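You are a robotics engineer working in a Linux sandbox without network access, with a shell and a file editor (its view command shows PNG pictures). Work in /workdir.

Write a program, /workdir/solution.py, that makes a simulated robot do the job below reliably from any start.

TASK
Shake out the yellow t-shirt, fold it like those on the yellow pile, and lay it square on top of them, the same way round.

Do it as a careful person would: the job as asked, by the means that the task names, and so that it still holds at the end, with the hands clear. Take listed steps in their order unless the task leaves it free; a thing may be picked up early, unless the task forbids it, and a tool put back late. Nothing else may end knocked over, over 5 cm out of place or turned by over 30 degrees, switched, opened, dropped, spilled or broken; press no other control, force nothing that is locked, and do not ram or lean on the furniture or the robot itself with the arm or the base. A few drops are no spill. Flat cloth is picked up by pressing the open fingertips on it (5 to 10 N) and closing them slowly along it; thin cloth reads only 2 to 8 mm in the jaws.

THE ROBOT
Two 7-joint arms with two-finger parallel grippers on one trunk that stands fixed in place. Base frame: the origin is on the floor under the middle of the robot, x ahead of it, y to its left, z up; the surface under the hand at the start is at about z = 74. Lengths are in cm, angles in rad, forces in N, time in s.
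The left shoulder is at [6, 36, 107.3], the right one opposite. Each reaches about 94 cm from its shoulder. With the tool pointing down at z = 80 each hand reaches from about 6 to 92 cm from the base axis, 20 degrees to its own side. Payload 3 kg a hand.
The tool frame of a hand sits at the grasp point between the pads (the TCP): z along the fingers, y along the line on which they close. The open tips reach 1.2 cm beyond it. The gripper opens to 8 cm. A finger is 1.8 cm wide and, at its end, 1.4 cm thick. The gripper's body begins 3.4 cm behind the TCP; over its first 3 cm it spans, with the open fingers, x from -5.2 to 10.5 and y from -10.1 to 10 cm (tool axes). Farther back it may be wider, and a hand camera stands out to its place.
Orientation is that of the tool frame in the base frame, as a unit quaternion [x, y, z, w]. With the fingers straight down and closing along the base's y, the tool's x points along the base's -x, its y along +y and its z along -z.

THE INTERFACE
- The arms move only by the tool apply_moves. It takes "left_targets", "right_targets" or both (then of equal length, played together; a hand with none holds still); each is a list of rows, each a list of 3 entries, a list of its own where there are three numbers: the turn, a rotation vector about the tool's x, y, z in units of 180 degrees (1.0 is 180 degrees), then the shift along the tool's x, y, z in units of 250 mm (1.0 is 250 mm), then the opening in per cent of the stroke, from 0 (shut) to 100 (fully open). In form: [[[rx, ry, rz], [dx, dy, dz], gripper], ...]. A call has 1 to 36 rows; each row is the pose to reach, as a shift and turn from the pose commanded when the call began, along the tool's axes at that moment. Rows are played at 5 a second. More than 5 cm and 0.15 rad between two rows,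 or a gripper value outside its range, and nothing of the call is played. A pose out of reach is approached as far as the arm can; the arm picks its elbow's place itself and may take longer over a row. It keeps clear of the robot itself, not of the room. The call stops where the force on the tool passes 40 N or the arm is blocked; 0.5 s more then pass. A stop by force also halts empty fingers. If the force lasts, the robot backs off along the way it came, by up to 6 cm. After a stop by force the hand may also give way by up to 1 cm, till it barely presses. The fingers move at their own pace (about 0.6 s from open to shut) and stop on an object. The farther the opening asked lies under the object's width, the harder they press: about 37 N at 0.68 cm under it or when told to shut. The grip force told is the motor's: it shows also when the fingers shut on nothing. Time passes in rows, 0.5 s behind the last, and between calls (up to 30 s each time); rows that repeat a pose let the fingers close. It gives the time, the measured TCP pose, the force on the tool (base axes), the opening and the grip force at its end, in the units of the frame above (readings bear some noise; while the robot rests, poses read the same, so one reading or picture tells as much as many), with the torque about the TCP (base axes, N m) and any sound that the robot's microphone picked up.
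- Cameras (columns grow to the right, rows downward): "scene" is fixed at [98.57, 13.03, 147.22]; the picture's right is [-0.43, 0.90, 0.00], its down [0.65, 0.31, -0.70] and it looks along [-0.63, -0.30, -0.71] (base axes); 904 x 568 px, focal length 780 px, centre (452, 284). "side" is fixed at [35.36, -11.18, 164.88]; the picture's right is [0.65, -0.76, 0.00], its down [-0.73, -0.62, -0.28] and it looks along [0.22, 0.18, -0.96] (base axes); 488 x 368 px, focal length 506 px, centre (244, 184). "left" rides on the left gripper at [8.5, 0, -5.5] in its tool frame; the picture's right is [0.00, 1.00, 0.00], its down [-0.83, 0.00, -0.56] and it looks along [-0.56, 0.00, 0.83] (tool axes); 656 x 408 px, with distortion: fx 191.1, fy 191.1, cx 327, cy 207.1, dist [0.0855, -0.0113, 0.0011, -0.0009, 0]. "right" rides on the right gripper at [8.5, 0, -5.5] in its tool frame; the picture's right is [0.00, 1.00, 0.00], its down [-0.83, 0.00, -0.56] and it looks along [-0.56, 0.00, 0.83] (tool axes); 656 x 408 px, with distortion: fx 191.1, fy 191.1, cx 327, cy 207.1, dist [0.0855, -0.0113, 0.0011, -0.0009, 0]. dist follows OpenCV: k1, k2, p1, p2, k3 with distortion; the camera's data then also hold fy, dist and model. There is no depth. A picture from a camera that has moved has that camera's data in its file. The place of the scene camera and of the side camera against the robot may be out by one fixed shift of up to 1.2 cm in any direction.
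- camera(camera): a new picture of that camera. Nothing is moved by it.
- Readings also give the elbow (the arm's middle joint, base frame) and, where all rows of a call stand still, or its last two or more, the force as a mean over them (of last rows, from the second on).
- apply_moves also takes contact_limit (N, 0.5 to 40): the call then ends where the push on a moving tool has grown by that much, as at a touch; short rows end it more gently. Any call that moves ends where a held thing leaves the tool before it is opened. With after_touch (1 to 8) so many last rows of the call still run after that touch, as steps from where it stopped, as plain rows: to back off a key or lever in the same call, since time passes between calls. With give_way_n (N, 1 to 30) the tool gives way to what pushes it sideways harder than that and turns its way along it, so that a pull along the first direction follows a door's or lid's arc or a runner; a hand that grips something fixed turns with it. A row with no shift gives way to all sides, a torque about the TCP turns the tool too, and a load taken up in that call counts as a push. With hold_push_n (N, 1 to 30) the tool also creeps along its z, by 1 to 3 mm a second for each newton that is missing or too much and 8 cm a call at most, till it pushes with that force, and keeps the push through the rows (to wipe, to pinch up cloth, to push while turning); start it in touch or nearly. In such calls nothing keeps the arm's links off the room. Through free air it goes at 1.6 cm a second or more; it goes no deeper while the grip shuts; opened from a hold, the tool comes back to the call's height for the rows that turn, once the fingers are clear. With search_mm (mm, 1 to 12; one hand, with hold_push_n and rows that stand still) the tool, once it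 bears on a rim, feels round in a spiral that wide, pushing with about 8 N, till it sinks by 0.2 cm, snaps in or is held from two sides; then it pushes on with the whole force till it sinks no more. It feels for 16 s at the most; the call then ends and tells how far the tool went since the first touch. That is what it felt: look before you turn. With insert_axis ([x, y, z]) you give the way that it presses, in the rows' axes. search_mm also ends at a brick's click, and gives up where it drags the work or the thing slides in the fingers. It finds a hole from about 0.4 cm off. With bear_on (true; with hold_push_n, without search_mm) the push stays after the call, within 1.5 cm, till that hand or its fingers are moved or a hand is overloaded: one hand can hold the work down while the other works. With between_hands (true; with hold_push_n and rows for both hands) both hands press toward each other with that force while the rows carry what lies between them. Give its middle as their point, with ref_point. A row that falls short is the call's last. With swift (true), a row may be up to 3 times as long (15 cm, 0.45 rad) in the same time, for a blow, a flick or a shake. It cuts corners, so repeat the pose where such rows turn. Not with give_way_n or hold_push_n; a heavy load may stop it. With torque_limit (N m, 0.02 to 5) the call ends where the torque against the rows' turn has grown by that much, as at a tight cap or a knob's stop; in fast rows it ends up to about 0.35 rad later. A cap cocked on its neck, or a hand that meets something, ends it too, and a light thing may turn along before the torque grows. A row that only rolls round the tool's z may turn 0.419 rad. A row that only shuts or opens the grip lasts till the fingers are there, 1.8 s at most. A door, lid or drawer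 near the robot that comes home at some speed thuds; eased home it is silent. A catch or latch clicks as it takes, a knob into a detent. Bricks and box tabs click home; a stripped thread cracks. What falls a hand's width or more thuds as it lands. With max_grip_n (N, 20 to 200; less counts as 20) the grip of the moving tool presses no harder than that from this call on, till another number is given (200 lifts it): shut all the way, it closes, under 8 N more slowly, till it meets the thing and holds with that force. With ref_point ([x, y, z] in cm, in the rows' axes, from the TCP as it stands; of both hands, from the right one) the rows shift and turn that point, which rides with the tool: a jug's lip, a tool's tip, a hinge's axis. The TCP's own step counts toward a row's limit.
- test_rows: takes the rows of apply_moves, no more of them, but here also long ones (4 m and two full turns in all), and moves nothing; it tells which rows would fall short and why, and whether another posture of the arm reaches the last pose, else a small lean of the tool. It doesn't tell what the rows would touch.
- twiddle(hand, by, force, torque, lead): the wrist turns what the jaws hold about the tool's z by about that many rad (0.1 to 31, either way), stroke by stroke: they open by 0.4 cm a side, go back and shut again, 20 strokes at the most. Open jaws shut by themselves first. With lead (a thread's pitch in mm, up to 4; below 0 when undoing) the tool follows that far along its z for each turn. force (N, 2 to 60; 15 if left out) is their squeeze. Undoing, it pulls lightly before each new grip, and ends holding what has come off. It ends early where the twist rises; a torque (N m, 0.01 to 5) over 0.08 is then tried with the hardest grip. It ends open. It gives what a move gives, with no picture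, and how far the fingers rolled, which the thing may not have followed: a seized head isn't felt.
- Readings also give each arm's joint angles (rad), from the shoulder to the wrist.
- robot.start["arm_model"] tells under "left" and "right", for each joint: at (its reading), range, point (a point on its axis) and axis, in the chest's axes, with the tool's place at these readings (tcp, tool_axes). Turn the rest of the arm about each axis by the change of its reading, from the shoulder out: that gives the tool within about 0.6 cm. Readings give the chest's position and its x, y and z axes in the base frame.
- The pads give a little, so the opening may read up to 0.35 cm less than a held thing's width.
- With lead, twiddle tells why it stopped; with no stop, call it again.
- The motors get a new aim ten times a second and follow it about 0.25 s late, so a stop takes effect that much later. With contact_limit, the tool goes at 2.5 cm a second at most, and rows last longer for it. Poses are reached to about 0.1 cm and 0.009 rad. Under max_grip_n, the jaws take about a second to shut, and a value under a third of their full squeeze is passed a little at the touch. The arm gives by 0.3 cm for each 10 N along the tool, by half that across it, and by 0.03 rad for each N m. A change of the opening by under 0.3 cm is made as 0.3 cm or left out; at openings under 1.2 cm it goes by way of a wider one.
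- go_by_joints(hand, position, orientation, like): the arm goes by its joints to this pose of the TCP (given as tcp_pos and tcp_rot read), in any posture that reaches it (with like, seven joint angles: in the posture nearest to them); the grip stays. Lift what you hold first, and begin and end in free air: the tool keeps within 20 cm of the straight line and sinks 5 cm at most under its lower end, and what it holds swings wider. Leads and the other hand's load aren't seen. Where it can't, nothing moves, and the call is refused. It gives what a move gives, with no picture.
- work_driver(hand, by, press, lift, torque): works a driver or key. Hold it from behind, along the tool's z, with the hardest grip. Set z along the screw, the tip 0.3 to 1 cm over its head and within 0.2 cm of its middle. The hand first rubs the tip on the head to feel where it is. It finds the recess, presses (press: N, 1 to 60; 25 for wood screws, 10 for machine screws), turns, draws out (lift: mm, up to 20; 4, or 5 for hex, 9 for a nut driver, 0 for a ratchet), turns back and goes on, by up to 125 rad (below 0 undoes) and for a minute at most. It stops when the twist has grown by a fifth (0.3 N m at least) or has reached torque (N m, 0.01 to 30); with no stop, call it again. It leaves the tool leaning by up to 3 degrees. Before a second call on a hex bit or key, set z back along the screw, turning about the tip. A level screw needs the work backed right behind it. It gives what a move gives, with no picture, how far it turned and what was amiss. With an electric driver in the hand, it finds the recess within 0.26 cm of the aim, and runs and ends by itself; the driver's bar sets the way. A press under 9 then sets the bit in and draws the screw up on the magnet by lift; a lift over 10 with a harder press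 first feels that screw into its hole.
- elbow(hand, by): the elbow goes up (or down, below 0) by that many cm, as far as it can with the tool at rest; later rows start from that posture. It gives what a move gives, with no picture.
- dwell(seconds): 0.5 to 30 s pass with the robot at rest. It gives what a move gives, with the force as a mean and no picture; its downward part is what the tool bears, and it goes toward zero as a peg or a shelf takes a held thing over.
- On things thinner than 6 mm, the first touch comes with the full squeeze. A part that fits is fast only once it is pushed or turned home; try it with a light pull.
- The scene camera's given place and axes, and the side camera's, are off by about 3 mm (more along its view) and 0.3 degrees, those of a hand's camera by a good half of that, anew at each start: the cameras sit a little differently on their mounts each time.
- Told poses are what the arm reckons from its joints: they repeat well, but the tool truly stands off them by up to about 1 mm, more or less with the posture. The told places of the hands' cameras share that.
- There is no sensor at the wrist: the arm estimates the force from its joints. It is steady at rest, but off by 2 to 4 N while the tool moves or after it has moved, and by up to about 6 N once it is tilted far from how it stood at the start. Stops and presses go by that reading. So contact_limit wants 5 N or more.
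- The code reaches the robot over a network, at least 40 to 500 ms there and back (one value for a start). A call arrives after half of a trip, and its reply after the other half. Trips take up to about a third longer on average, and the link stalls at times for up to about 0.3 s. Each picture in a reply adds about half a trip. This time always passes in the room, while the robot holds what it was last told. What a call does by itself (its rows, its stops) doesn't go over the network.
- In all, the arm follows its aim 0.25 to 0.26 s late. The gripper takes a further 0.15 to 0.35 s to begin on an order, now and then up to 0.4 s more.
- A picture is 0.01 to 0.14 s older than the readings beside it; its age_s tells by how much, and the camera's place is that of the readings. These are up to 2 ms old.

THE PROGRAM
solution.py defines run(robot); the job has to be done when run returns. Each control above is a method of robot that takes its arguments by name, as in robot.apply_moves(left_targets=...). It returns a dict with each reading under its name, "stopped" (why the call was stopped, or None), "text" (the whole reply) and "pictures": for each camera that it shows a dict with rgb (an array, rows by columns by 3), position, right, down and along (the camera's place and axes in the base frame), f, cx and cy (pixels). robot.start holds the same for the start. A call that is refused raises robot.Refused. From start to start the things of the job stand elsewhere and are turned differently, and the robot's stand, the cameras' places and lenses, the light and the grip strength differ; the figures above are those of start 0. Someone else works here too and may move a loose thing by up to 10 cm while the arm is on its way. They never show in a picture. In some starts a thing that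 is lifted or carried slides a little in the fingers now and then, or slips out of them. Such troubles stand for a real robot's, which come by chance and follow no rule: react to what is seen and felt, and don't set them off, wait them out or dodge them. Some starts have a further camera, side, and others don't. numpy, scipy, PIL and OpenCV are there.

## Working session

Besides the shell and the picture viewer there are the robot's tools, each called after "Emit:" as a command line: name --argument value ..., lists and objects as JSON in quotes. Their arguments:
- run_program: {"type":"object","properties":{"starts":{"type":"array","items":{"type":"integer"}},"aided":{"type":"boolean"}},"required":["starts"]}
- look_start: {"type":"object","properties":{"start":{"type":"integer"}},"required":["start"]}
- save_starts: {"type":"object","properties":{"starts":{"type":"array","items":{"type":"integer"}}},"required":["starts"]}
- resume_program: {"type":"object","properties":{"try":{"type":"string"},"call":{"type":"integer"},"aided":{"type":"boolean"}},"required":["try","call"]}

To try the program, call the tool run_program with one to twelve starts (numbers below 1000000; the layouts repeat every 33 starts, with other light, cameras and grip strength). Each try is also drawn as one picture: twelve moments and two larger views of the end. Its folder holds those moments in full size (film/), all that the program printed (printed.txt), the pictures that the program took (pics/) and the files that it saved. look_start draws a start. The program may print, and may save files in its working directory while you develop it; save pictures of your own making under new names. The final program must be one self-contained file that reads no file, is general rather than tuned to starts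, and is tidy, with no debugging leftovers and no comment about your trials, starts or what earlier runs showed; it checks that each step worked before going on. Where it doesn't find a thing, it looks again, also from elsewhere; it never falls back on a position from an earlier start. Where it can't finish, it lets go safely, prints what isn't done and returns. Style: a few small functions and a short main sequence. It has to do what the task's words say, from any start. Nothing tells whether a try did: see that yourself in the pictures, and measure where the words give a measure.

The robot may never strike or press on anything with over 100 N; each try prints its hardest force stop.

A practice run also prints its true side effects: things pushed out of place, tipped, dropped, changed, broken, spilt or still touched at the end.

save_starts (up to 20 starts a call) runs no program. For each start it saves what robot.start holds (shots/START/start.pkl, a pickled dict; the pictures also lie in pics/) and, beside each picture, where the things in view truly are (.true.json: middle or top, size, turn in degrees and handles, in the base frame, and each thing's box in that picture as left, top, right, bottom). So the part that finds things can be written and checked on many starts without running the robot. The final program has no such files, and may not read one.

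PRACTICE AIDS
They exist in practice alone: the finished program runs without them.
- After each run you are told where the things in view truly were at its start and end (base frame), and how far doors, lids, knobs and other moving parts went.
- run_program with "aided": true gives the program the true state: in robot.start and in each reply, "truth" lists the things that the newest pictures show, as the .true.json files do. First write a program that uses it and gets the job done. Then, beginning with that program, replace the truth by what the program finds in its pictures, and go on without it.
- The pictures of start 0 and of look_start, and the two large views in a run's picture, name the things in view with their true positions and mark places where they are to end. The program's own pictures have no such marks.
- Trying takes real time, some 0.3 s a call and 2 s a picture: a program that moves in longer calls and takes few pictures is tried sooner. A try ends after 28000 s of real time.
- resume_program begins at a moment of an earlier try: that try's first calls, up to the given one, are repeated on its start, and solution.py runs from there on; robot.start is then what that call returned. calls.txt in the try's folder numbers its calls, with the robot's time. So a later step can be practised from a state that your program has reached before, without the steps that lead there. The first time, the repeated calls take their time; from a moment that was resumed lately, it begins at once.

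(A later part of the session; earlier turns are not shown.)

```bash
cd /workdir; cat dev/p_job.py
```

```text
# ---------------------------------------------------------------- the table and the pile

class Box(Frame):
    """A rectangle, as a frame at the middle of one end."""

    def __init__(self, middle, angle, width, length):
        super().__init__(middle - length / 2 * heading(angle), angle)
        self.middle, self.width, self.length = np.array(middle, float), width, length

    def moved(self, middle, angle):
        return Box(middle, angle, self.width, self.length)

    def outside(self, points):
        """How far the points lie beyond the sides and beyond the ends."""
        return abs(self.local(points) - [0, self.length / 2]) - [self.width / 2, self.length / 2]

    def filled_by(self, mask):
        return mask.sum() * CELL ** 2 / (self.width * self.length)


def box_round(mask, toward):
    """The smallest box round the mask, with its frame at the end that lies in the given direction."""
    points = places(mask)
    corners = cv2.boxPoints(cv2.minAreaRect(points.astype(np.float32)))
    axes = Frame((0, 0), angle_of(min(corners - np.roll(corners, 1, 0), key=lambda side: unit(side) @ toward)))
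    low, high = np.percentile(axes.local(points), [0.3, 99.7], axis=0) + [[-0.15], [0.15]]
    return Box(axes.at((low + high) / 2), axes.angle, *(high - low))


def print_on(view, mask):
    """The places of the print, which is darker and greener than the cloth around it."""
    red, green, blue = np.moveaxis(cv2.GaussianBlur(view, (0, 0), 0.8) + 1, -1, 0)
    darker = red < 0.95 * cv2.medianBlur(view[..., 0].astype(np.uint8), 31)
    greener = (green / red > np.percentile((green / red)[mask], 20) + 0.04) & (blue < 0.85 * green)
    return places(darker & greener & ndimage.binary_erosion(mask, iterations=8))


def watch_pose(xy, height=42):
    return to(xy, TABLE + height, 0.0, (-0.2, 0), 100)


def find_both(arms):
    """A top view and the masks of the shirt and of its pile, which is the squarer of the two."""
    for x, y in ((46, -3), (62, -3), (54, -20), (54, 15)):
        pictures = arms.look_from({h: watch_pose((x, y + 25 * SIDE[h]), 44) for h in HANDS})
        views = [top_view(picture, TABLE + 2) for picture in pictures]
        view = np.where((GRID[..., Y:] > y) & views[0].any(-1, keepdims=True), *views)
        found = blobs(yellow(view) & (GRID[..., X] < 100) & (abs(GRID[..., Y]) < 70), 200)
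        fills = [box_round(blob, heading(0)).filled_by(blob) for blob in found]
        if len(found) > 1 and max(fills) > 0.87:
            pile = found.pop(int(np.argmax(fills)))
            return top_view(pictures[0], TABLE), found[0], pile
    raise Setback("the shirt and its pile are not both in view")


def near_edge(view, shirt):
    """How near the robot the table under the shirt begins."""
    tint = view / (view.sum(-1, keepdims=True) + 1)
    ring = ndimage.binary_dilation(shirt, iterations=24) & ~ndimage.binary_dilation(shirt, iterations=12)
    table = np.linalg.norm(tint - np.median(tint[ring], axis=0), axis=-1) < 0.04
    return places((table | shirt)[:, ring.any(0)].mean(1, keepdims=True) > 0.6)[0, X]


def out_of_reach(pile):
    """How far to the left the pile has to go for the left hand to get beyond its far end."""
    x, y = pile.at((-4.3, -1.5)) - SHOULDER["left"][:2]
    return 0.9 * max(-y - np.sqrt(max(REACH ** 2 - x ** 2, 0)), 0)


class Site:
    """Where the pile stands and where there is room to work on its left."""

    def __init__(self, arms):
        view, shirt, pile = find_both(arms)
        self.arms, self.pile, self.edge = arms, box_round(pile, heading(0)), near_edge(view, shirt)
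        self.near, self.lane = np.clip(self.edge + 3, 38, 49), max(self.edge + 16, 51)
        self.slid = False
        self.measure_pile()
        self.plan_room()
        log("site", _r(self.pile.middle), round(self.pile.angle, 3), _r([self.pile.width, self.pile.length, self.height, self.edge, self.near, self.y, self.strip_y, out_of_reach(self.pile)]))  #DEV

    def plan_room(self):
        """Notes the pile's own place, and how far to the left the shirt is spread and is folded."""
        self.home = self.pile.middle
        self.y = np.clip(8, self.home[Y] + 41, self.home[Y] + 50)
        self.strip_y = max(self.y, self.home[Y] + out_of_reach(self.pile) + 39.5)

    def pile_picture(self, sideways=0.0):
        return self.arms.look_from({"right": watch_pose(self.pile.middle + [2, sideways], 36)})[0]

    def pile_in(self, view):
        found = blobs(yellow(view) & (abs(GRID - self.pile.middle) < 26).all(-1), 200)
        if not found:
            raise Setback("the pile is not in view")
        return min(found, key=lambda blob: np.linalg.norm(places(blob).mean(0) - self.pile.middle))

    def measure_pile(self):
        """Finds the pile's height from two views, and its collar's end from the print in a third."""
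        *pair, above = [self.pile_picture(sideways) for sideways in (12, -12, 0)]
        inside = places(ndimage.binary_erosion(self.pile_in(top_view(above, TABLE + 3)), iterations=12))

        def likeness(height):
            points = np.c_[inside, np.full(len(inside), TABLE + height)]
            return np.corrcoef([ndimage.map_coordinates(p["rgb"][..., 0].astype(float), project(p, points)[::-1], order=1)
                                for p in pair])[0, 1]

        self.height = max(np.arange(1, 14, 0.2), key=likeness)
        view = top_view(above, TABLE + self.height)
        mask = self.pile_in(view)
        marks = print_on(view, mask)
        log("measure", round(self.height, 1), round(likeness(self.height), 2), len(marks))  #DEV
        if likeness(self.height) < 0.5 or len(marks) < 20:
            raise Setback("the pile could not be measured")
        self.pile = box_round(mask, places(mask).mean(0) - marks.mean(0))

    def view_pile(self, load=0.0):
        """A top view of the pile, with a load of that thickness on it, and its mask."""
        view = top_view(self.pile_picture(), TABLE + self.height + load)
        return view, self.pile_in(view)

    def find_pile(self):
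        """Finds the pile anew. Gives the mask of the cloth that lies against it or hangs out over it."""
        mask = self.view_pile()[1]
        box = box_round(mask, -self.pile.down)
        log("pile", _r(box.middle), round(box.angle, 3), _r([box.width, box.length]), round(box.filled_by(mask), 2))  #DEV
        if max(abs(box.width - self.pile.width), abs(box.length - self.pile.length)) < 4:
            self.pile = self.pile.moved(box.middle, box.angle)
            if not self.slid:
                self.plan_room()
        return mask & (self.pile.outside(GRID).max(-1) > 4)

    def cloth_in(self, view):
        x, y = np.moveaxis(GRID, -1, 0)
        room = (x > self.edge + 1.5) & (y > self.pile.middle[Y] + 13) & (y < self.home[Y] + 86)
        found = blobs(yellow(view) & room, 100)
        if not found:
            raise Setback("the shirt is not in view")
        return found[0]

    def survey(self, height=0.3, y=None):
        """Both hands' top views of the work place and the shirt's mask in them."""
        for ahead in (14, 28, 2):
            middle = np.array([self.near + ahead, self.y if y is None else y])
            pictures = self.arms.look_from({h: watch_pose(middle + [0, 18 * SIDE[h]]) for h in HANDS})
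            views = [top_view(picture, TABLE + height) for picture in pictures]
            with contextlib.suppress(Setback):
                mask = self.cloth_in(views[0]) & self.cloth_in(views[1])
                if mask.any():
                    return views, mask
        raise Setback("the shirt is not in view")

    def aside(self, hand):
        return to((42, 48 * SIDE[hand] + SIDE[hand] * max(SIDE[hand] * self.y, 0) / 2), TABLE + 38, 0.0, (0, 0))


def slide_pile(arms, site, shift):
    """Pushes the pile sideways with the open fingertips low on its side, in short rising strokes, and finds it anew."""
    pile, low, site.slid = site.pile, TABLE + 2.0, True
    way = np.sign(shift @ pile.sideways) * pile.sideways
    touch = pile.middle - (pile.width / 2 + 1.1) * way
    arms.move({"right": [to(touch - 3 * way, TABLE + 16, wrap(angle_of(way) - np.pi), 0.35 * way, 100)]}, speed=50)
    arms.move({"right": [to(z=low + 2), to(z=low + 0.7), to(z=low), to(touch - 1.5 * way)]})
    for end in np.linspace(touch, touch + shift, 1 + int(np.ceil(abs(shift @ way) / 4)))[1:]:
        arms.play(arms.path({"right": [to(end, low + 0.5), to()]}, 1.6, 0.14), contact_limit=15)
        reached = arms.pose["right"][:2]
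        site.pile = pile.moved(pile.middle + reached - touch, pile.angle)
        arms.move({"right": [to(reached - 1.5 * way), to(z=low)]}, speed=8)
    arms.move({"right": [to(reached - 4 * way), to(z=TABLE + 16)]})
    site.find_pile()


def put_pile_back(arms, site):
    """Slides the pile back to its own place, if it was slid from there."""
    if not site.slid:
        return
    site.find_pile()
    for _ in range(4):
        x, y = site.home - site.pile.middle
        if abs(y) < 1.5:
            site.slid = False
            return
        slide_pile(arms, site, np.array([np.clip(x, -abs(y) / 4, abs(y) / 4), y]))
    raise Setback("the pile would not slide back")


# ---------------------------------------------------------------- shaking out

class Pair:
    """Both hands as they hold a line of the cloth between them."""

    def __init__(self, arms, width=None, tilt=0.0):
        line = (arms.pose["left"] - arms.pose["right"])[:2]
        self.arms, self.tilt, self.width = arms, tilt, width or np.linalg.norm(line)
        self.angle, self.middle = angle_of(line), arms.pose["right"][:2] + line / 2
        self.yaw = {h: arms.pose[h][YAW] - self.angle for h in HANDS}

    def at(self, xy, height, skew=0.0, angle=np.pi / 2):
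        """The way points with their middle there, the left hand higher by the skew."""
        half, line = np.sqrt(self.width ** 2 - skew ** 2) / 2, heading(angle)
        return {h: to(xy + SIDE[h] * half * line, TABLE + height + SIDE[h] * skew / 2, self.yaw[h] + angle,
                      -SIDE[h] * self.tilt * line) for h in HANDS}

    def go(self, *stations, speed=24):
        self.arms.move({h: [station[h] for station in stations] for h in HANDS}, speed)

    def shake_out(self, xy, height, skew=0.0):
        """Lifts the cloth clear, draws it just taut and shakes it."""
        station = self.at(xy, height, skew)
        self.go({h: to(z=TABLE + 12) for h in HANDS}, station, station, station)
        tension = (self.arms.reply["right_contact_force"][Y] - self.arms.reply["left_contact_force"][Y]) / 2
        self.width += np.clip((TENSION - tension) / 3, -4, 1)
        log("tension", round(tension, 1), round(self.width, 1))  #DEV
        self.go(*[self.at(xy, height + rise, skew) for rise in SHAKE], speed=65)


def trail(arms, site):
    """Shakes the shirt from the left hand and draws it out to the left along the table. Gives the mask."""
    start, along = np.array([site.lane, site.home[Y] + 21]), np.array([0, 1])
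    arms.move({"right": [site.aside("right")], "left": [to(z=TABLE + 20), to(start + 8 * along, TABLE + 62, 0.0, (0, 0))]})
    arms.move({"left": [to(z=TABLE + 62 + rise) for rise in SHAKE]}, speed=65)
    arms.move({"left": [to(start + y * along, TABLE + up, lean=(0, 0)) for y, up in ((0, 63), (8, 57), (38, 41), (55, 28))]})
    return site.cloth_in(top_view(arms.look_from({"right": watch_pose(start + [-4, 4], 34)})[0], TABLE + 0.5))


def lay_diagonal(arms, site, length):
    """Hangs the shirt between its two tips and lays it down; the left hand keeps its hold. Gives the mask."""
    pair, x = Pair(arms, min(length, 54)), np.clip(site.edge + 8, 39, 55)
    far, near = (min(x + 41, 90), site.y), (x, site.y)
    pair.go({"left": to(), "right": to(z=TABLE + 12)}, pair.at(far, 42), pair.at(far, 42), pair.at(far, 34), pair.at(near, 3))
    let_go(arms, ["right"])
    return site.cloth_in(top_view(arms.look_from({"right": watch_pose((x + 14, site.y - 10))})[0]))


def shoulder_spot(arms, mask):
    """The shirt's frame, and where to take the shoulder above the hem corner in the left hand, if that lies open."""
    frame, fits = fit_shirt(mask, range(0, 360, 4))
    held = frame.local(arms.pose["left"][:2])
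    side = np.sign(held[0])
    show_fit(frame, fits, held)  #DEV
    if np.linalg.norm(held - [16 * side, 43]) < 9 and min(fits["shoulder", side], fits["collar", side]) > 0.6:
        return frame, spot_on(mask, frame, (10.75 * side, 2.6))
    return frame, None


def likely_hem_corner(points, middle_y):
    """Of a shirt laid down by two tips: the tip that hung lowest if that is on the left, else the right one."""
    spot, axis = tip_toward(points, heading(0))
    return (spot, axis) if spot[Y] > middle_y - 3 else tip_toward(points, unit([-0.4, -1]))


def lay_flat(pair, site, skew=0.0):
    """Shakes the shirt out and lays it toward the robot, which turns it over."""
    far = (min(site.near + 48, 92), site.y)
    pair.shake_out((site.near + 25, site.y), 50, skew)
    pair.go(*[pair.at(far, 46, skew)] * 3, pair.at(far, 40, skew), pair.at((site.near, site.y), 2.5))
    let_go(pair.arms, HANDS)


def spread(arms, site):
    """Works the heap open from tip to tip, until the shirt lies flat with its collar to the right."""
    spot, axis = tip_toward(places(site.survey(0.5)[1]), unit([-0.6, 1]), 2.5)
    for _ in range(8):
        arms.straighten()
        pinch(arms, plan_pinch(arms, {"left": spot}, across(axis)))
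        mask = trail(arms, site)
        spot, axis = tip_toward(places(mask), heading(-np.pi / 2))
        length = 27.3 + 0.75 * np.linalg.norm(spot - arms.pose["left"][:2])
        log("tail", _r(spot), _r(axis), "length", _r(length))  #DEV
        if length > 50.5:
            pinch(arms, plan_pinch(arms, {"right": spot}, across(axis)))
            mask = lay_diagonal(arms, site, length)
            frame, shoulder = shoulder_spot(arms, mask)
            if shoulder is not None:
                pinch(arms, plan_pinch(arms, {"right": shoulder}, frame.sideways, turn=wrap(np.pi / 2 - frame.angle)))
                return lay_flat(Pair(arms, 43.6), site, skew=4)
            spot, axis = likely_hem_corner(places(mask), site.y)
            log("next tip", _r(spot))  #DEV
        if mask[to_cell((site.edge + 2, 0))[X]].sum() * CELL > 15:
            raise Setback("the shirt hangs over the table's edge")
        let_go(arms, ["left"], rise=14)
        arms.move({"right": [site.aside("right")]}, speed=50)
    raise Setback("the shirt did not come open")


# ---------------------------------------------------------------- folding

def ends_of_line(mask, frame, sideways):
    """Where the line along the shirt, that far from its middle, enters and leaves the cloth."""
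    line = np.array([(sideways, down) for down in np.arange(-6, 54, 0.1)])
    inside = line[sample(edge_distance(mask), frame.at(line)) < 0]
    if len(inside) < 320:
        raise Setback("the shirt does not lie open")
    return inside[0], inside[-1]


def lay_folded(pair, site):
    """Lays the hanging shirt toward the robot and back over itself, which folds both sides under."""
    fold, width = max(site.edge + 2.5, 43), FOLD_SPAN
    far = (fold + 29, site.strip_y)
    pair.shake_out((fold + 20, site.strip_y), 46)
    arc = [(-0.62, 0.68), (-0.28, 0.86), (0.14, 0.88), (0.45, 0.62), (0.72, 0.33), (0.975, 0.13)]
    arc = [pair.at((fold + ahead * width, site.strip_y), up * width) for ahead, up in arc]
    pair.go(*[pair.at(far, 41)] * 3, pair.at(far, 37), arc[0])
    pair.go(*arc[1:], speed=15)
    let_go(pair.arms, HANDS, width=35)


def fold_sides(arms, site):
    """Turns the shirt over until it lies smooth and face up, then folds its sides under."""
    was_face_down = False
    for _ in range(6):
        views, mask = site.survey()
        frame, fits = fit_shirt(mask, range(72, 112, 4))
        show_fit(frame, fits, *[len(print_on(view, mask)) for view in views])  #DEV
        if fits["sleeve", -1] < 0.6:
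            raise Setback("the shirt's far sleeve does not lie open")
        top, bottom = ends_of_line(mask, frame, -FOLD_LINE)
        face_up = was_face_down or sum(len(print_on(view, mask)) for view in views) > 5
        smooth = min(fits[part, -1] for part in ("shoulder", "side")) > 0.6 and bottom[1] - top[1] > 44
        log("line", _r(top), _r(bottom), face_up, smooth)  #DEV
        spots = {"right": frame.at(top + [0, 1.4]), "left": frame.at(bottom - [0, 1.4])}
        arms.straighten()
        pinch(arms, plan_pinch(arms, spots, frame.sideways))
        pair = Pair(arms, np.linalg.norm(spots["left"] - spots["right"]) + 0.5)
        if face_up and smooth:
            return lay_folded(pair, site)
        lay_flat(pair, site)
        was_face_down = not face_up
    raise Setback("the shirt did not lie smooth")


def check_strip(site):
    """The box of the shirt with its sides folded under and the place of its print in it, if it is neat."""
    views, mask = site.survey(0.8, (site.y + site.strip_y) / 2)
    strip = box_round(mask, heading(-np.pi / 2))
    marks = strip.local(print_on(views[1], mask))
    log("strip", _r(strip.neck), round(strip.angle, 2), _r([strip.width, strip.length]), round(strip.filled_by(mask), 3), len(marks), _r(marks.mean(0)) if len(marks) else "")  #DEV
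    square = -1.5 < strip.width - site.pile.width < 1.1 and strip.length > 45 and strip.filled_by(mask) > 0.92
    if not square or len(marks) < 30 or not -2.6 < marks[:, 0].mean() < 1:
        raise Setback("the sides are not folded neatly")
    return strip, marks.mean(0)


# ---------------------------------------------------------------- stacking

def bring_in_reach(arms, site, strip):
    """Slides the pile toward the strip, as far as both hands need to lay the shirt on it."""
    arms.move({"left": [site.aside("left")]}, speed=50)
    if site.find_pile().sum() * CELL ** 2 > 60:
        raise Setback("the shirt lies against the pile")
    for _ in range(3):
        need = min(out_of_reach(site.pile), strip.neck[Y] - site.pile.middle[Y] - site.pile.width / 2 - 4.5)
        if need < 0.8:
            return
        slide_pile(arms, site, np.array([0, need]))


def lift_middle(arms, strip):
    """Takes the strip across its middle, with the sides under it, and lifts it so that it hangs folded in half."""
    tilt, line, poses = 0.38, -strip.sideways, {}
    for hand in HANDS:
        spot = strip.middle + 0.3 * strip.down + SIDE[hand] * 5.5 * line
        lean = -SIDE[hand] * tilt * line
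        poses[hand] = np.r_[np.r_[spot, TABLE] - TIP * finger_axis(lean), angle_of(line) - np.pi * (hand == "left"), lean, 0]
    arms.straighten()
    pinch(arms, poses, width=75, height=1.2, push=8)
    log("middle pinch", *[arms.opening(h) for h in HANDS])  #DEV
    pair = Pair(arms, tilt=tilt)
    pair.width -= SLACK
    pair.go(*[pair.at(pair.middle - back * strip.down, up, angle=pair.angle) for back, up in ((5, 12), (14, 25), (14, 28))])
    return Pair(arms, pair.width, tilt)


def lay_on_pile(pair, pile, height):
    """Carries the hanging shirt beyond the pile's far end and lays it down, collar first."""
    def station(down, up):
        return pair.at(pile.at((0, down)), height + up, angle=pair.angle + turn)

    def in_reach(goals):
        poses = eased({h: np.nan_to_num(goal) for h, goal in goals.items()}, pair.arms.pose)
        return all(overreach(h, pose) < 0.3 for h, pose in poses.items())

    turn = wrap(pile.angle - np.pi / 2 - pair.angle)
    first = next((down for down in np.arange(-4, 0, 0.5) if in_reach(station(down, 25))), 0)
    log("run-up", first)  #DEV
    way = pile.at((0, first)) - pair.middle
    pair.go(*[pair.at(pair.middle + s * way, height + 28, angle=pair.angle + s * turn) for s in np.linspace(0, 1, 7)[1:]])
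    pair.go(*[station(first, 26)] * 3)
    landing = station(first, 23), station(first + 8, 17)
    pair.width += SLACK
    pair.go(*landing, station(pile.length - 1.3, 3.7), speed=15)
    let_go(pair.arms, HANDS, width=50)


def bulge(points):
    """How far the points, given about their middle, stick out beyond the run of the two sides or of the fold."""
    def beyond_edge(along, out):
        return out.max() - np.median([out[abs(along - at) < 0.5].max(initial=0) for at in range(-8, 9)])

    sideways, down = points.T
    return max(beyond_edge(down, sideways), beyond_edge(down, -sideways), beyond_edge(sideways, down))


def check_stack(site, strip, print_place):
    """Checks that the shirt has the pile's size, that nothing sticks out and that the print lies where it should."""
    view, mask = site.view_pile(1.5)
    pile, points, marks = site.pile, places(mask), print_on(view, mask)
    local = pile.local(points) - [0, pile.length / 2]
    log("stack", _r(local.min(0) + [pile.width / 2, pile.length / 2]), _r(local.max(0) - [pile.width / 2, pile.length / 2]), _r(np.ptp(local, axis=0)), "bulge", _r(bulge(local)), len(marks), _r(pile.local(marks).mean(0) - print_place) if len(marks) else "")  #DEV
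    site.arms.picture("scene")  #DEV
    narrow = np.ptp(local[:, 0]) < min(pile.width + 3.3, strip.width + 3)
    fits = narrow and (pile.outside(points) < [2.4, 2.8]).all() and bulge(local) < 1.5
    if not fits or len(marks) < 30 or abs(pile.local(marks).mean(0) - print_place).max() > 2:
        raise Setback("the shirt does not lie square on the pile")


def stack(arms, site):
    """Folds the strip in half onto the pile."""
    strip, print_place = check_strip(site)
    bring_in_reach(arms, site, strip)
    if site.slid:
        strip, print_place = check_strip(site)
    lay_on_pile(lift_middle(arms, strip), site.pile, site.height)
    arms.move({"left": [site.aside("left")]}, speed=50)
    check_stack(site, strip, print_place)


# ---------------------------------------------------------------- clearing up

def hands_clear(arms, site):
    """Draws what is still held out on the work place and takes the hands aside."""
    keeper = next((h for h in HANDS if h in arms.holding and arms.opening(h) > 0.05), None)
    let_go(arms, [h for h in HANDS if h != keeper], rise=3)
    for hand in sorted(HANDS, key=lambda h: h == keeper):
        away = unit((arms.pose[hand] - arms.pose[OTHER[hand]])[:2])
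        if hand == keeper:
            tail, end = (site.lane, site.strip_y + 8), (site.lane + 13, site.strip_y - 14)
            arms.move({hand: [to(z=TABLE + 45), to(tail, TABLE + 58, 0.0, (0, 0)), to(z=TABLE + 40), to(end, TABLE + 8, lean=(0, 0))]})
            let_go(arms, [hand])
        arms.move({hand: [to(arms.pose[hand][:2] + 6 * away, max(arms.pose[hand][Z], TABLE + 20)), site.aside(hand)]}, speed=50)


def free_shirt(arms, site):
    """Takes the shirt back to the work place if it lies on the pile or against it."""
    for down in (5, 11, 17):
        beside = ndimage.distance_transform_edt(site.find_pile())
        if beside.max() * CELL > 2:
            spot = GRID[np.unravel_index(beside.argmax(), MAP_SHAPE)]
        else:
            spot = site.pile.at((0, down))
            with contextlib.suppress(Setback):
                return site.survey()
            hands_clear(arms, site)
        with contextlib.suppress(Setback):
            pinch(arms, plan_pinch(arms, {"right": spot}, heading(np.pi / 2), TABLE + site.height + 2))
            arms.move({"right": [to(z=TABLE + 20)]})
        hands_clear(arms, site)
    raise Setback("the shirt could not be taken off the pile")


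def start_over(arms, site):
    """Brings shirt and pile back to how they were at first."""
    hands_clear(arms, site)
    free_shirt(arms, site)
    if site.slid:
        hands_clear(arms, site)
        put_pile_back(arms, site)


def do_job(arms):
    """Tries until the shirt lies folded on the pile; gives the site and what is still amiss."""
    site = trouble = None
    for _ in range(ATTEMPTS):
        try:
            if site:
                start_over(arms, site)
            site = site or Site(arms)
            spread(arms, site)
            fold_sides(arms, site)
            stack(arms, site)
            return site, None
        except (Setback, arms.robot.Refused) as setback:
            trouble = setback
            log("SETBACK", setback)  #DEV
        if arms.reply["t"] > PATIENCE:
            break
    return site, trouble


def run(robot):
    arms = Arms(robot)
    site, trouble = do_job(arms)
    if trouble:
        print(f"The shirt is not folded and stacked: {trouble}.")
    for step in (hands_clear, put_pile_back, hands_clear) if site else ():
        try:
            step(arms, site)
        except (Setback, robot.Refused) as setback:
            print(f"Clearing up is not finished: {setback}.")
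    if site: site.view_pile(); arms.picture("scene"); log("END", trouble)  #DEV
```

```bash
cd /workdir; cat dev/p_fit.py; cat dev/p_log.py
```

```text
# ---------------------------------------------------------------- the shirt's cut

# Half the outline of the flat shirt, as (sideways, down) from the back of the neck.
CUT = np.array([(0, 0), (5.7, -1), (15.2, 3.2), (27.3, 10.3), (21.7, 19.7), (17.7, 18.5), (17.6, 46.5), (0, 46.5)])
PARTS = ("collar", "shoulder", "sleeve", "cuff", "armpit", "side", "hem")


def outline():
    """Points along the whole outline, their outward normals, and the part and side of each."""
    points, normals, names = [], [], []
    for side in (1, -1):
        for part, a, b in zip(PARTS, CUT, CUT[1:]):
            count = int(np.linalg.norm(b - a) * 1.5)
            points += list((a + (b - a) * (np.arange(count)[:, None] + 0.5) / count) * [side, 1])
            normals += [-across(unit(b - a)) * [side, 1]] * count
            names += [(part, side)] * count
    return np.array(points), np.array(normals), names


OUTLINE, NORMALS, NAMES = outline()


class Frame:
    """Where a garment lies: the back of its neck and the direction from there to its hem."""

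    def __init__(self, neck, angle):
        self.neck, self.angle = np.array(neck, float), float(angle)
        self.down = heading(angle)
        self.sideways = across(self.down)

    def at(self, points):
        return self.neck + np.asarray(points, float) @ [self.sideways, self.down]

    def local(self, points):
        return (points - self.neck) @ np.transpose([self.sideways, self.down])


def sample(field, points):
    return ndimage.map_coordinates(field, ((points - MAP_ORIGIN) / CELL).T, order=1, mode="nearest")


def edge_distance(mask):
    """Distance to the mask's edge, negative inside."""
    return CELL * np.where(mask, 0.5 - ndimage.distance_transform_edt(mask), ndimage.distance_transform_edt(~mask) - 0.5)


def fit_shirt(mask, angles):
    """The frame in which most of the flat outline lies on the mask's edge, and the share of each part that does."""
    coarse, reach = cv2.GaussianBlur(mask[::2, ::2].astype(np.float32), (0, 0), 0.8), 64
    inner = OUTLINE - [0, 22]
    best = (-np.inf, None)
    for angle in np.radians(angles):
        frame, kernel = Frame((0, 0), angle), np.zeros((2 * reach + 1,) * 2, np.float32)
        for sign in (1, -1):
            np.add.at(kernel, tuple(np.round(frame.at(inner + 0.9 * sign * NORMALS) / (2 * CELL)).astype(int).T + reach), -sign)
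        score = cv2.filter2D(coarse, -1, kernel, borderType=cv2.BORDER_CONSTANT)
        cell = np.unravel_index(score.argmax(), score.shape)
        if score[cell] > best[0]:
            best = score[cell], np.r_[MAP_ORIGIN + 2 * CELL * np.array(cell) - 22 * frame.down, angle]
    distance = edge_distance(mask)
    frame = settle(distance, Frame(best[1][:2], best[1][2]), OUTLINE)
    on_edge = (sample(distance, frame.at(OUTLINE - 1.3 * NORMALS)) < 0) & (sample(distance, frame.at(OUTLINE + 1.3 * NORMALS)) > 0)
    return frame, {name: np.mean([hit for hit, n in zip(on_edge, NAMES) if n == name]) for name in set(NAMES)}


def settle(distance, frame, points):
    """The nearby frame that puts these points of the outline on the cloth's edge."""
    middle = points.mean(0)
    placed = lambda p: Frame(p[:2] - Frame((0, 0), p[2]).at(middle), p[2])
    return placed(optimize.least_squares(lambda p: sample(distance, placed(p).at(points)), np.r_[frame.at(middle), frame.angle],
                                         loss="arctan", f_scale=0.8, x_scale=[1, 1, 0.05]).x)


def spot_on(mask, frame, point):
    """Where that point of the cut lies, going by the edges around it."""
    near = OUTLINE[np.linalg.norm(OUTLINE - point, axis=1) < 17]
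    return settle(edge_distance(mask), frame, near).at(point)
import time, pickle  #DEV
_T0 = time.time(); _LOG = open("log.txt", "w"); _N = [0]; _TRUTH = [None]; _ROBOT = [None]  #DEV
def log(*a):  #DEV
    print(*a, file=_LOG, flush=True)  #DEV
def _r(v): return np.round(np.asarray(v, float), 1).tolist()  #DEV
def log_move(arms, rows, options):  #DEV
    _N[0] += 1; r = arms.reply  #DEV
    log(f"[{_N[0]}] t={r['t']:.1f} w={time.time()-_T0:.0f} n={len(rows)} g{arms.least_gap(rows):.0f}", *options, *[f"{h[0]}:{_r(r[h+'_tcp_pos'])} y{arms.pose[h][3]:.2f} L{arms.pose[h][4]:.2f},{arms.pose[h][5]:.2f} F{_r(r[h+'_contact_force'])} o{r[h+'_opening']} q{_r(r[h+'_joint angles'])[0:7:2]}" + (f" MISS {arms.miss(h, rows[-1]):.1f}" if arms.miss(h, rows[-1]) > 1.5 else "") for h in rows[0]], "STOP " + r["stopped"][:90] if r["stopped"] else "")  #DEV
    if not r["stopped"] and "hold_push_n" not in options and any(arms.miss(h, rows[-1]) > 1.5 for h in rows[0]): log(r["text"][-500:])  #DEV
def log_look(arms, camera, reply):  #DEV
    _N[0] += 1; s = ""  #DEV
    for t in reply.get("truth") or []:  #DEV
        if t["name"] == "yellow t-shirt":  #DEV
            _TRUTH[0] = t; s = f"own {t['own_corners']} neck {t['neck']} open {t['lies_open']} top {t['top_z']}" + str({k: v for k, v in t.items() if k not in ('own_corners', 'neck', 'lies_open', 'top_z', 'name', 'centre', 'corners', 'box')})  #DEV
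    s += " PILE" + str([(t["centre"][:2], t["yaw"]) for t in reply.get("truth") or [] if t["name"].startswith("folded")]) if reply.get("truth") else ""  #DEV
    p = reply["pictures"][camera]  #DEV
    cv2.imwrite(f"c{_N[0]:03d}_{camera}.png", p["rgb"][..., ::-1])  #DEV
    import json; json.dump({**{k: np.asarray(v).tolist() for k, v in p.items() if k != "rgb"}, "truth": _TRUTH[0] if s.startswith("own") else None}, open(f"c{_N[0]:03d}_{camera}.json", "w"))  #DEV
    log(f"[{_N[0]}] look {camera}", s)  #DEV
def show_fit(frame, parts, *more):  #DEV
    log("fit", _r(frame.neck), round(np.degrees(wrap(frame.angle)), 1), {p[:4]: (round(float(parts[p, 1]), 1), round(float(parts[p, -1]), 1)) for p in PARTS}, *map(_r, more))  #DEV
```

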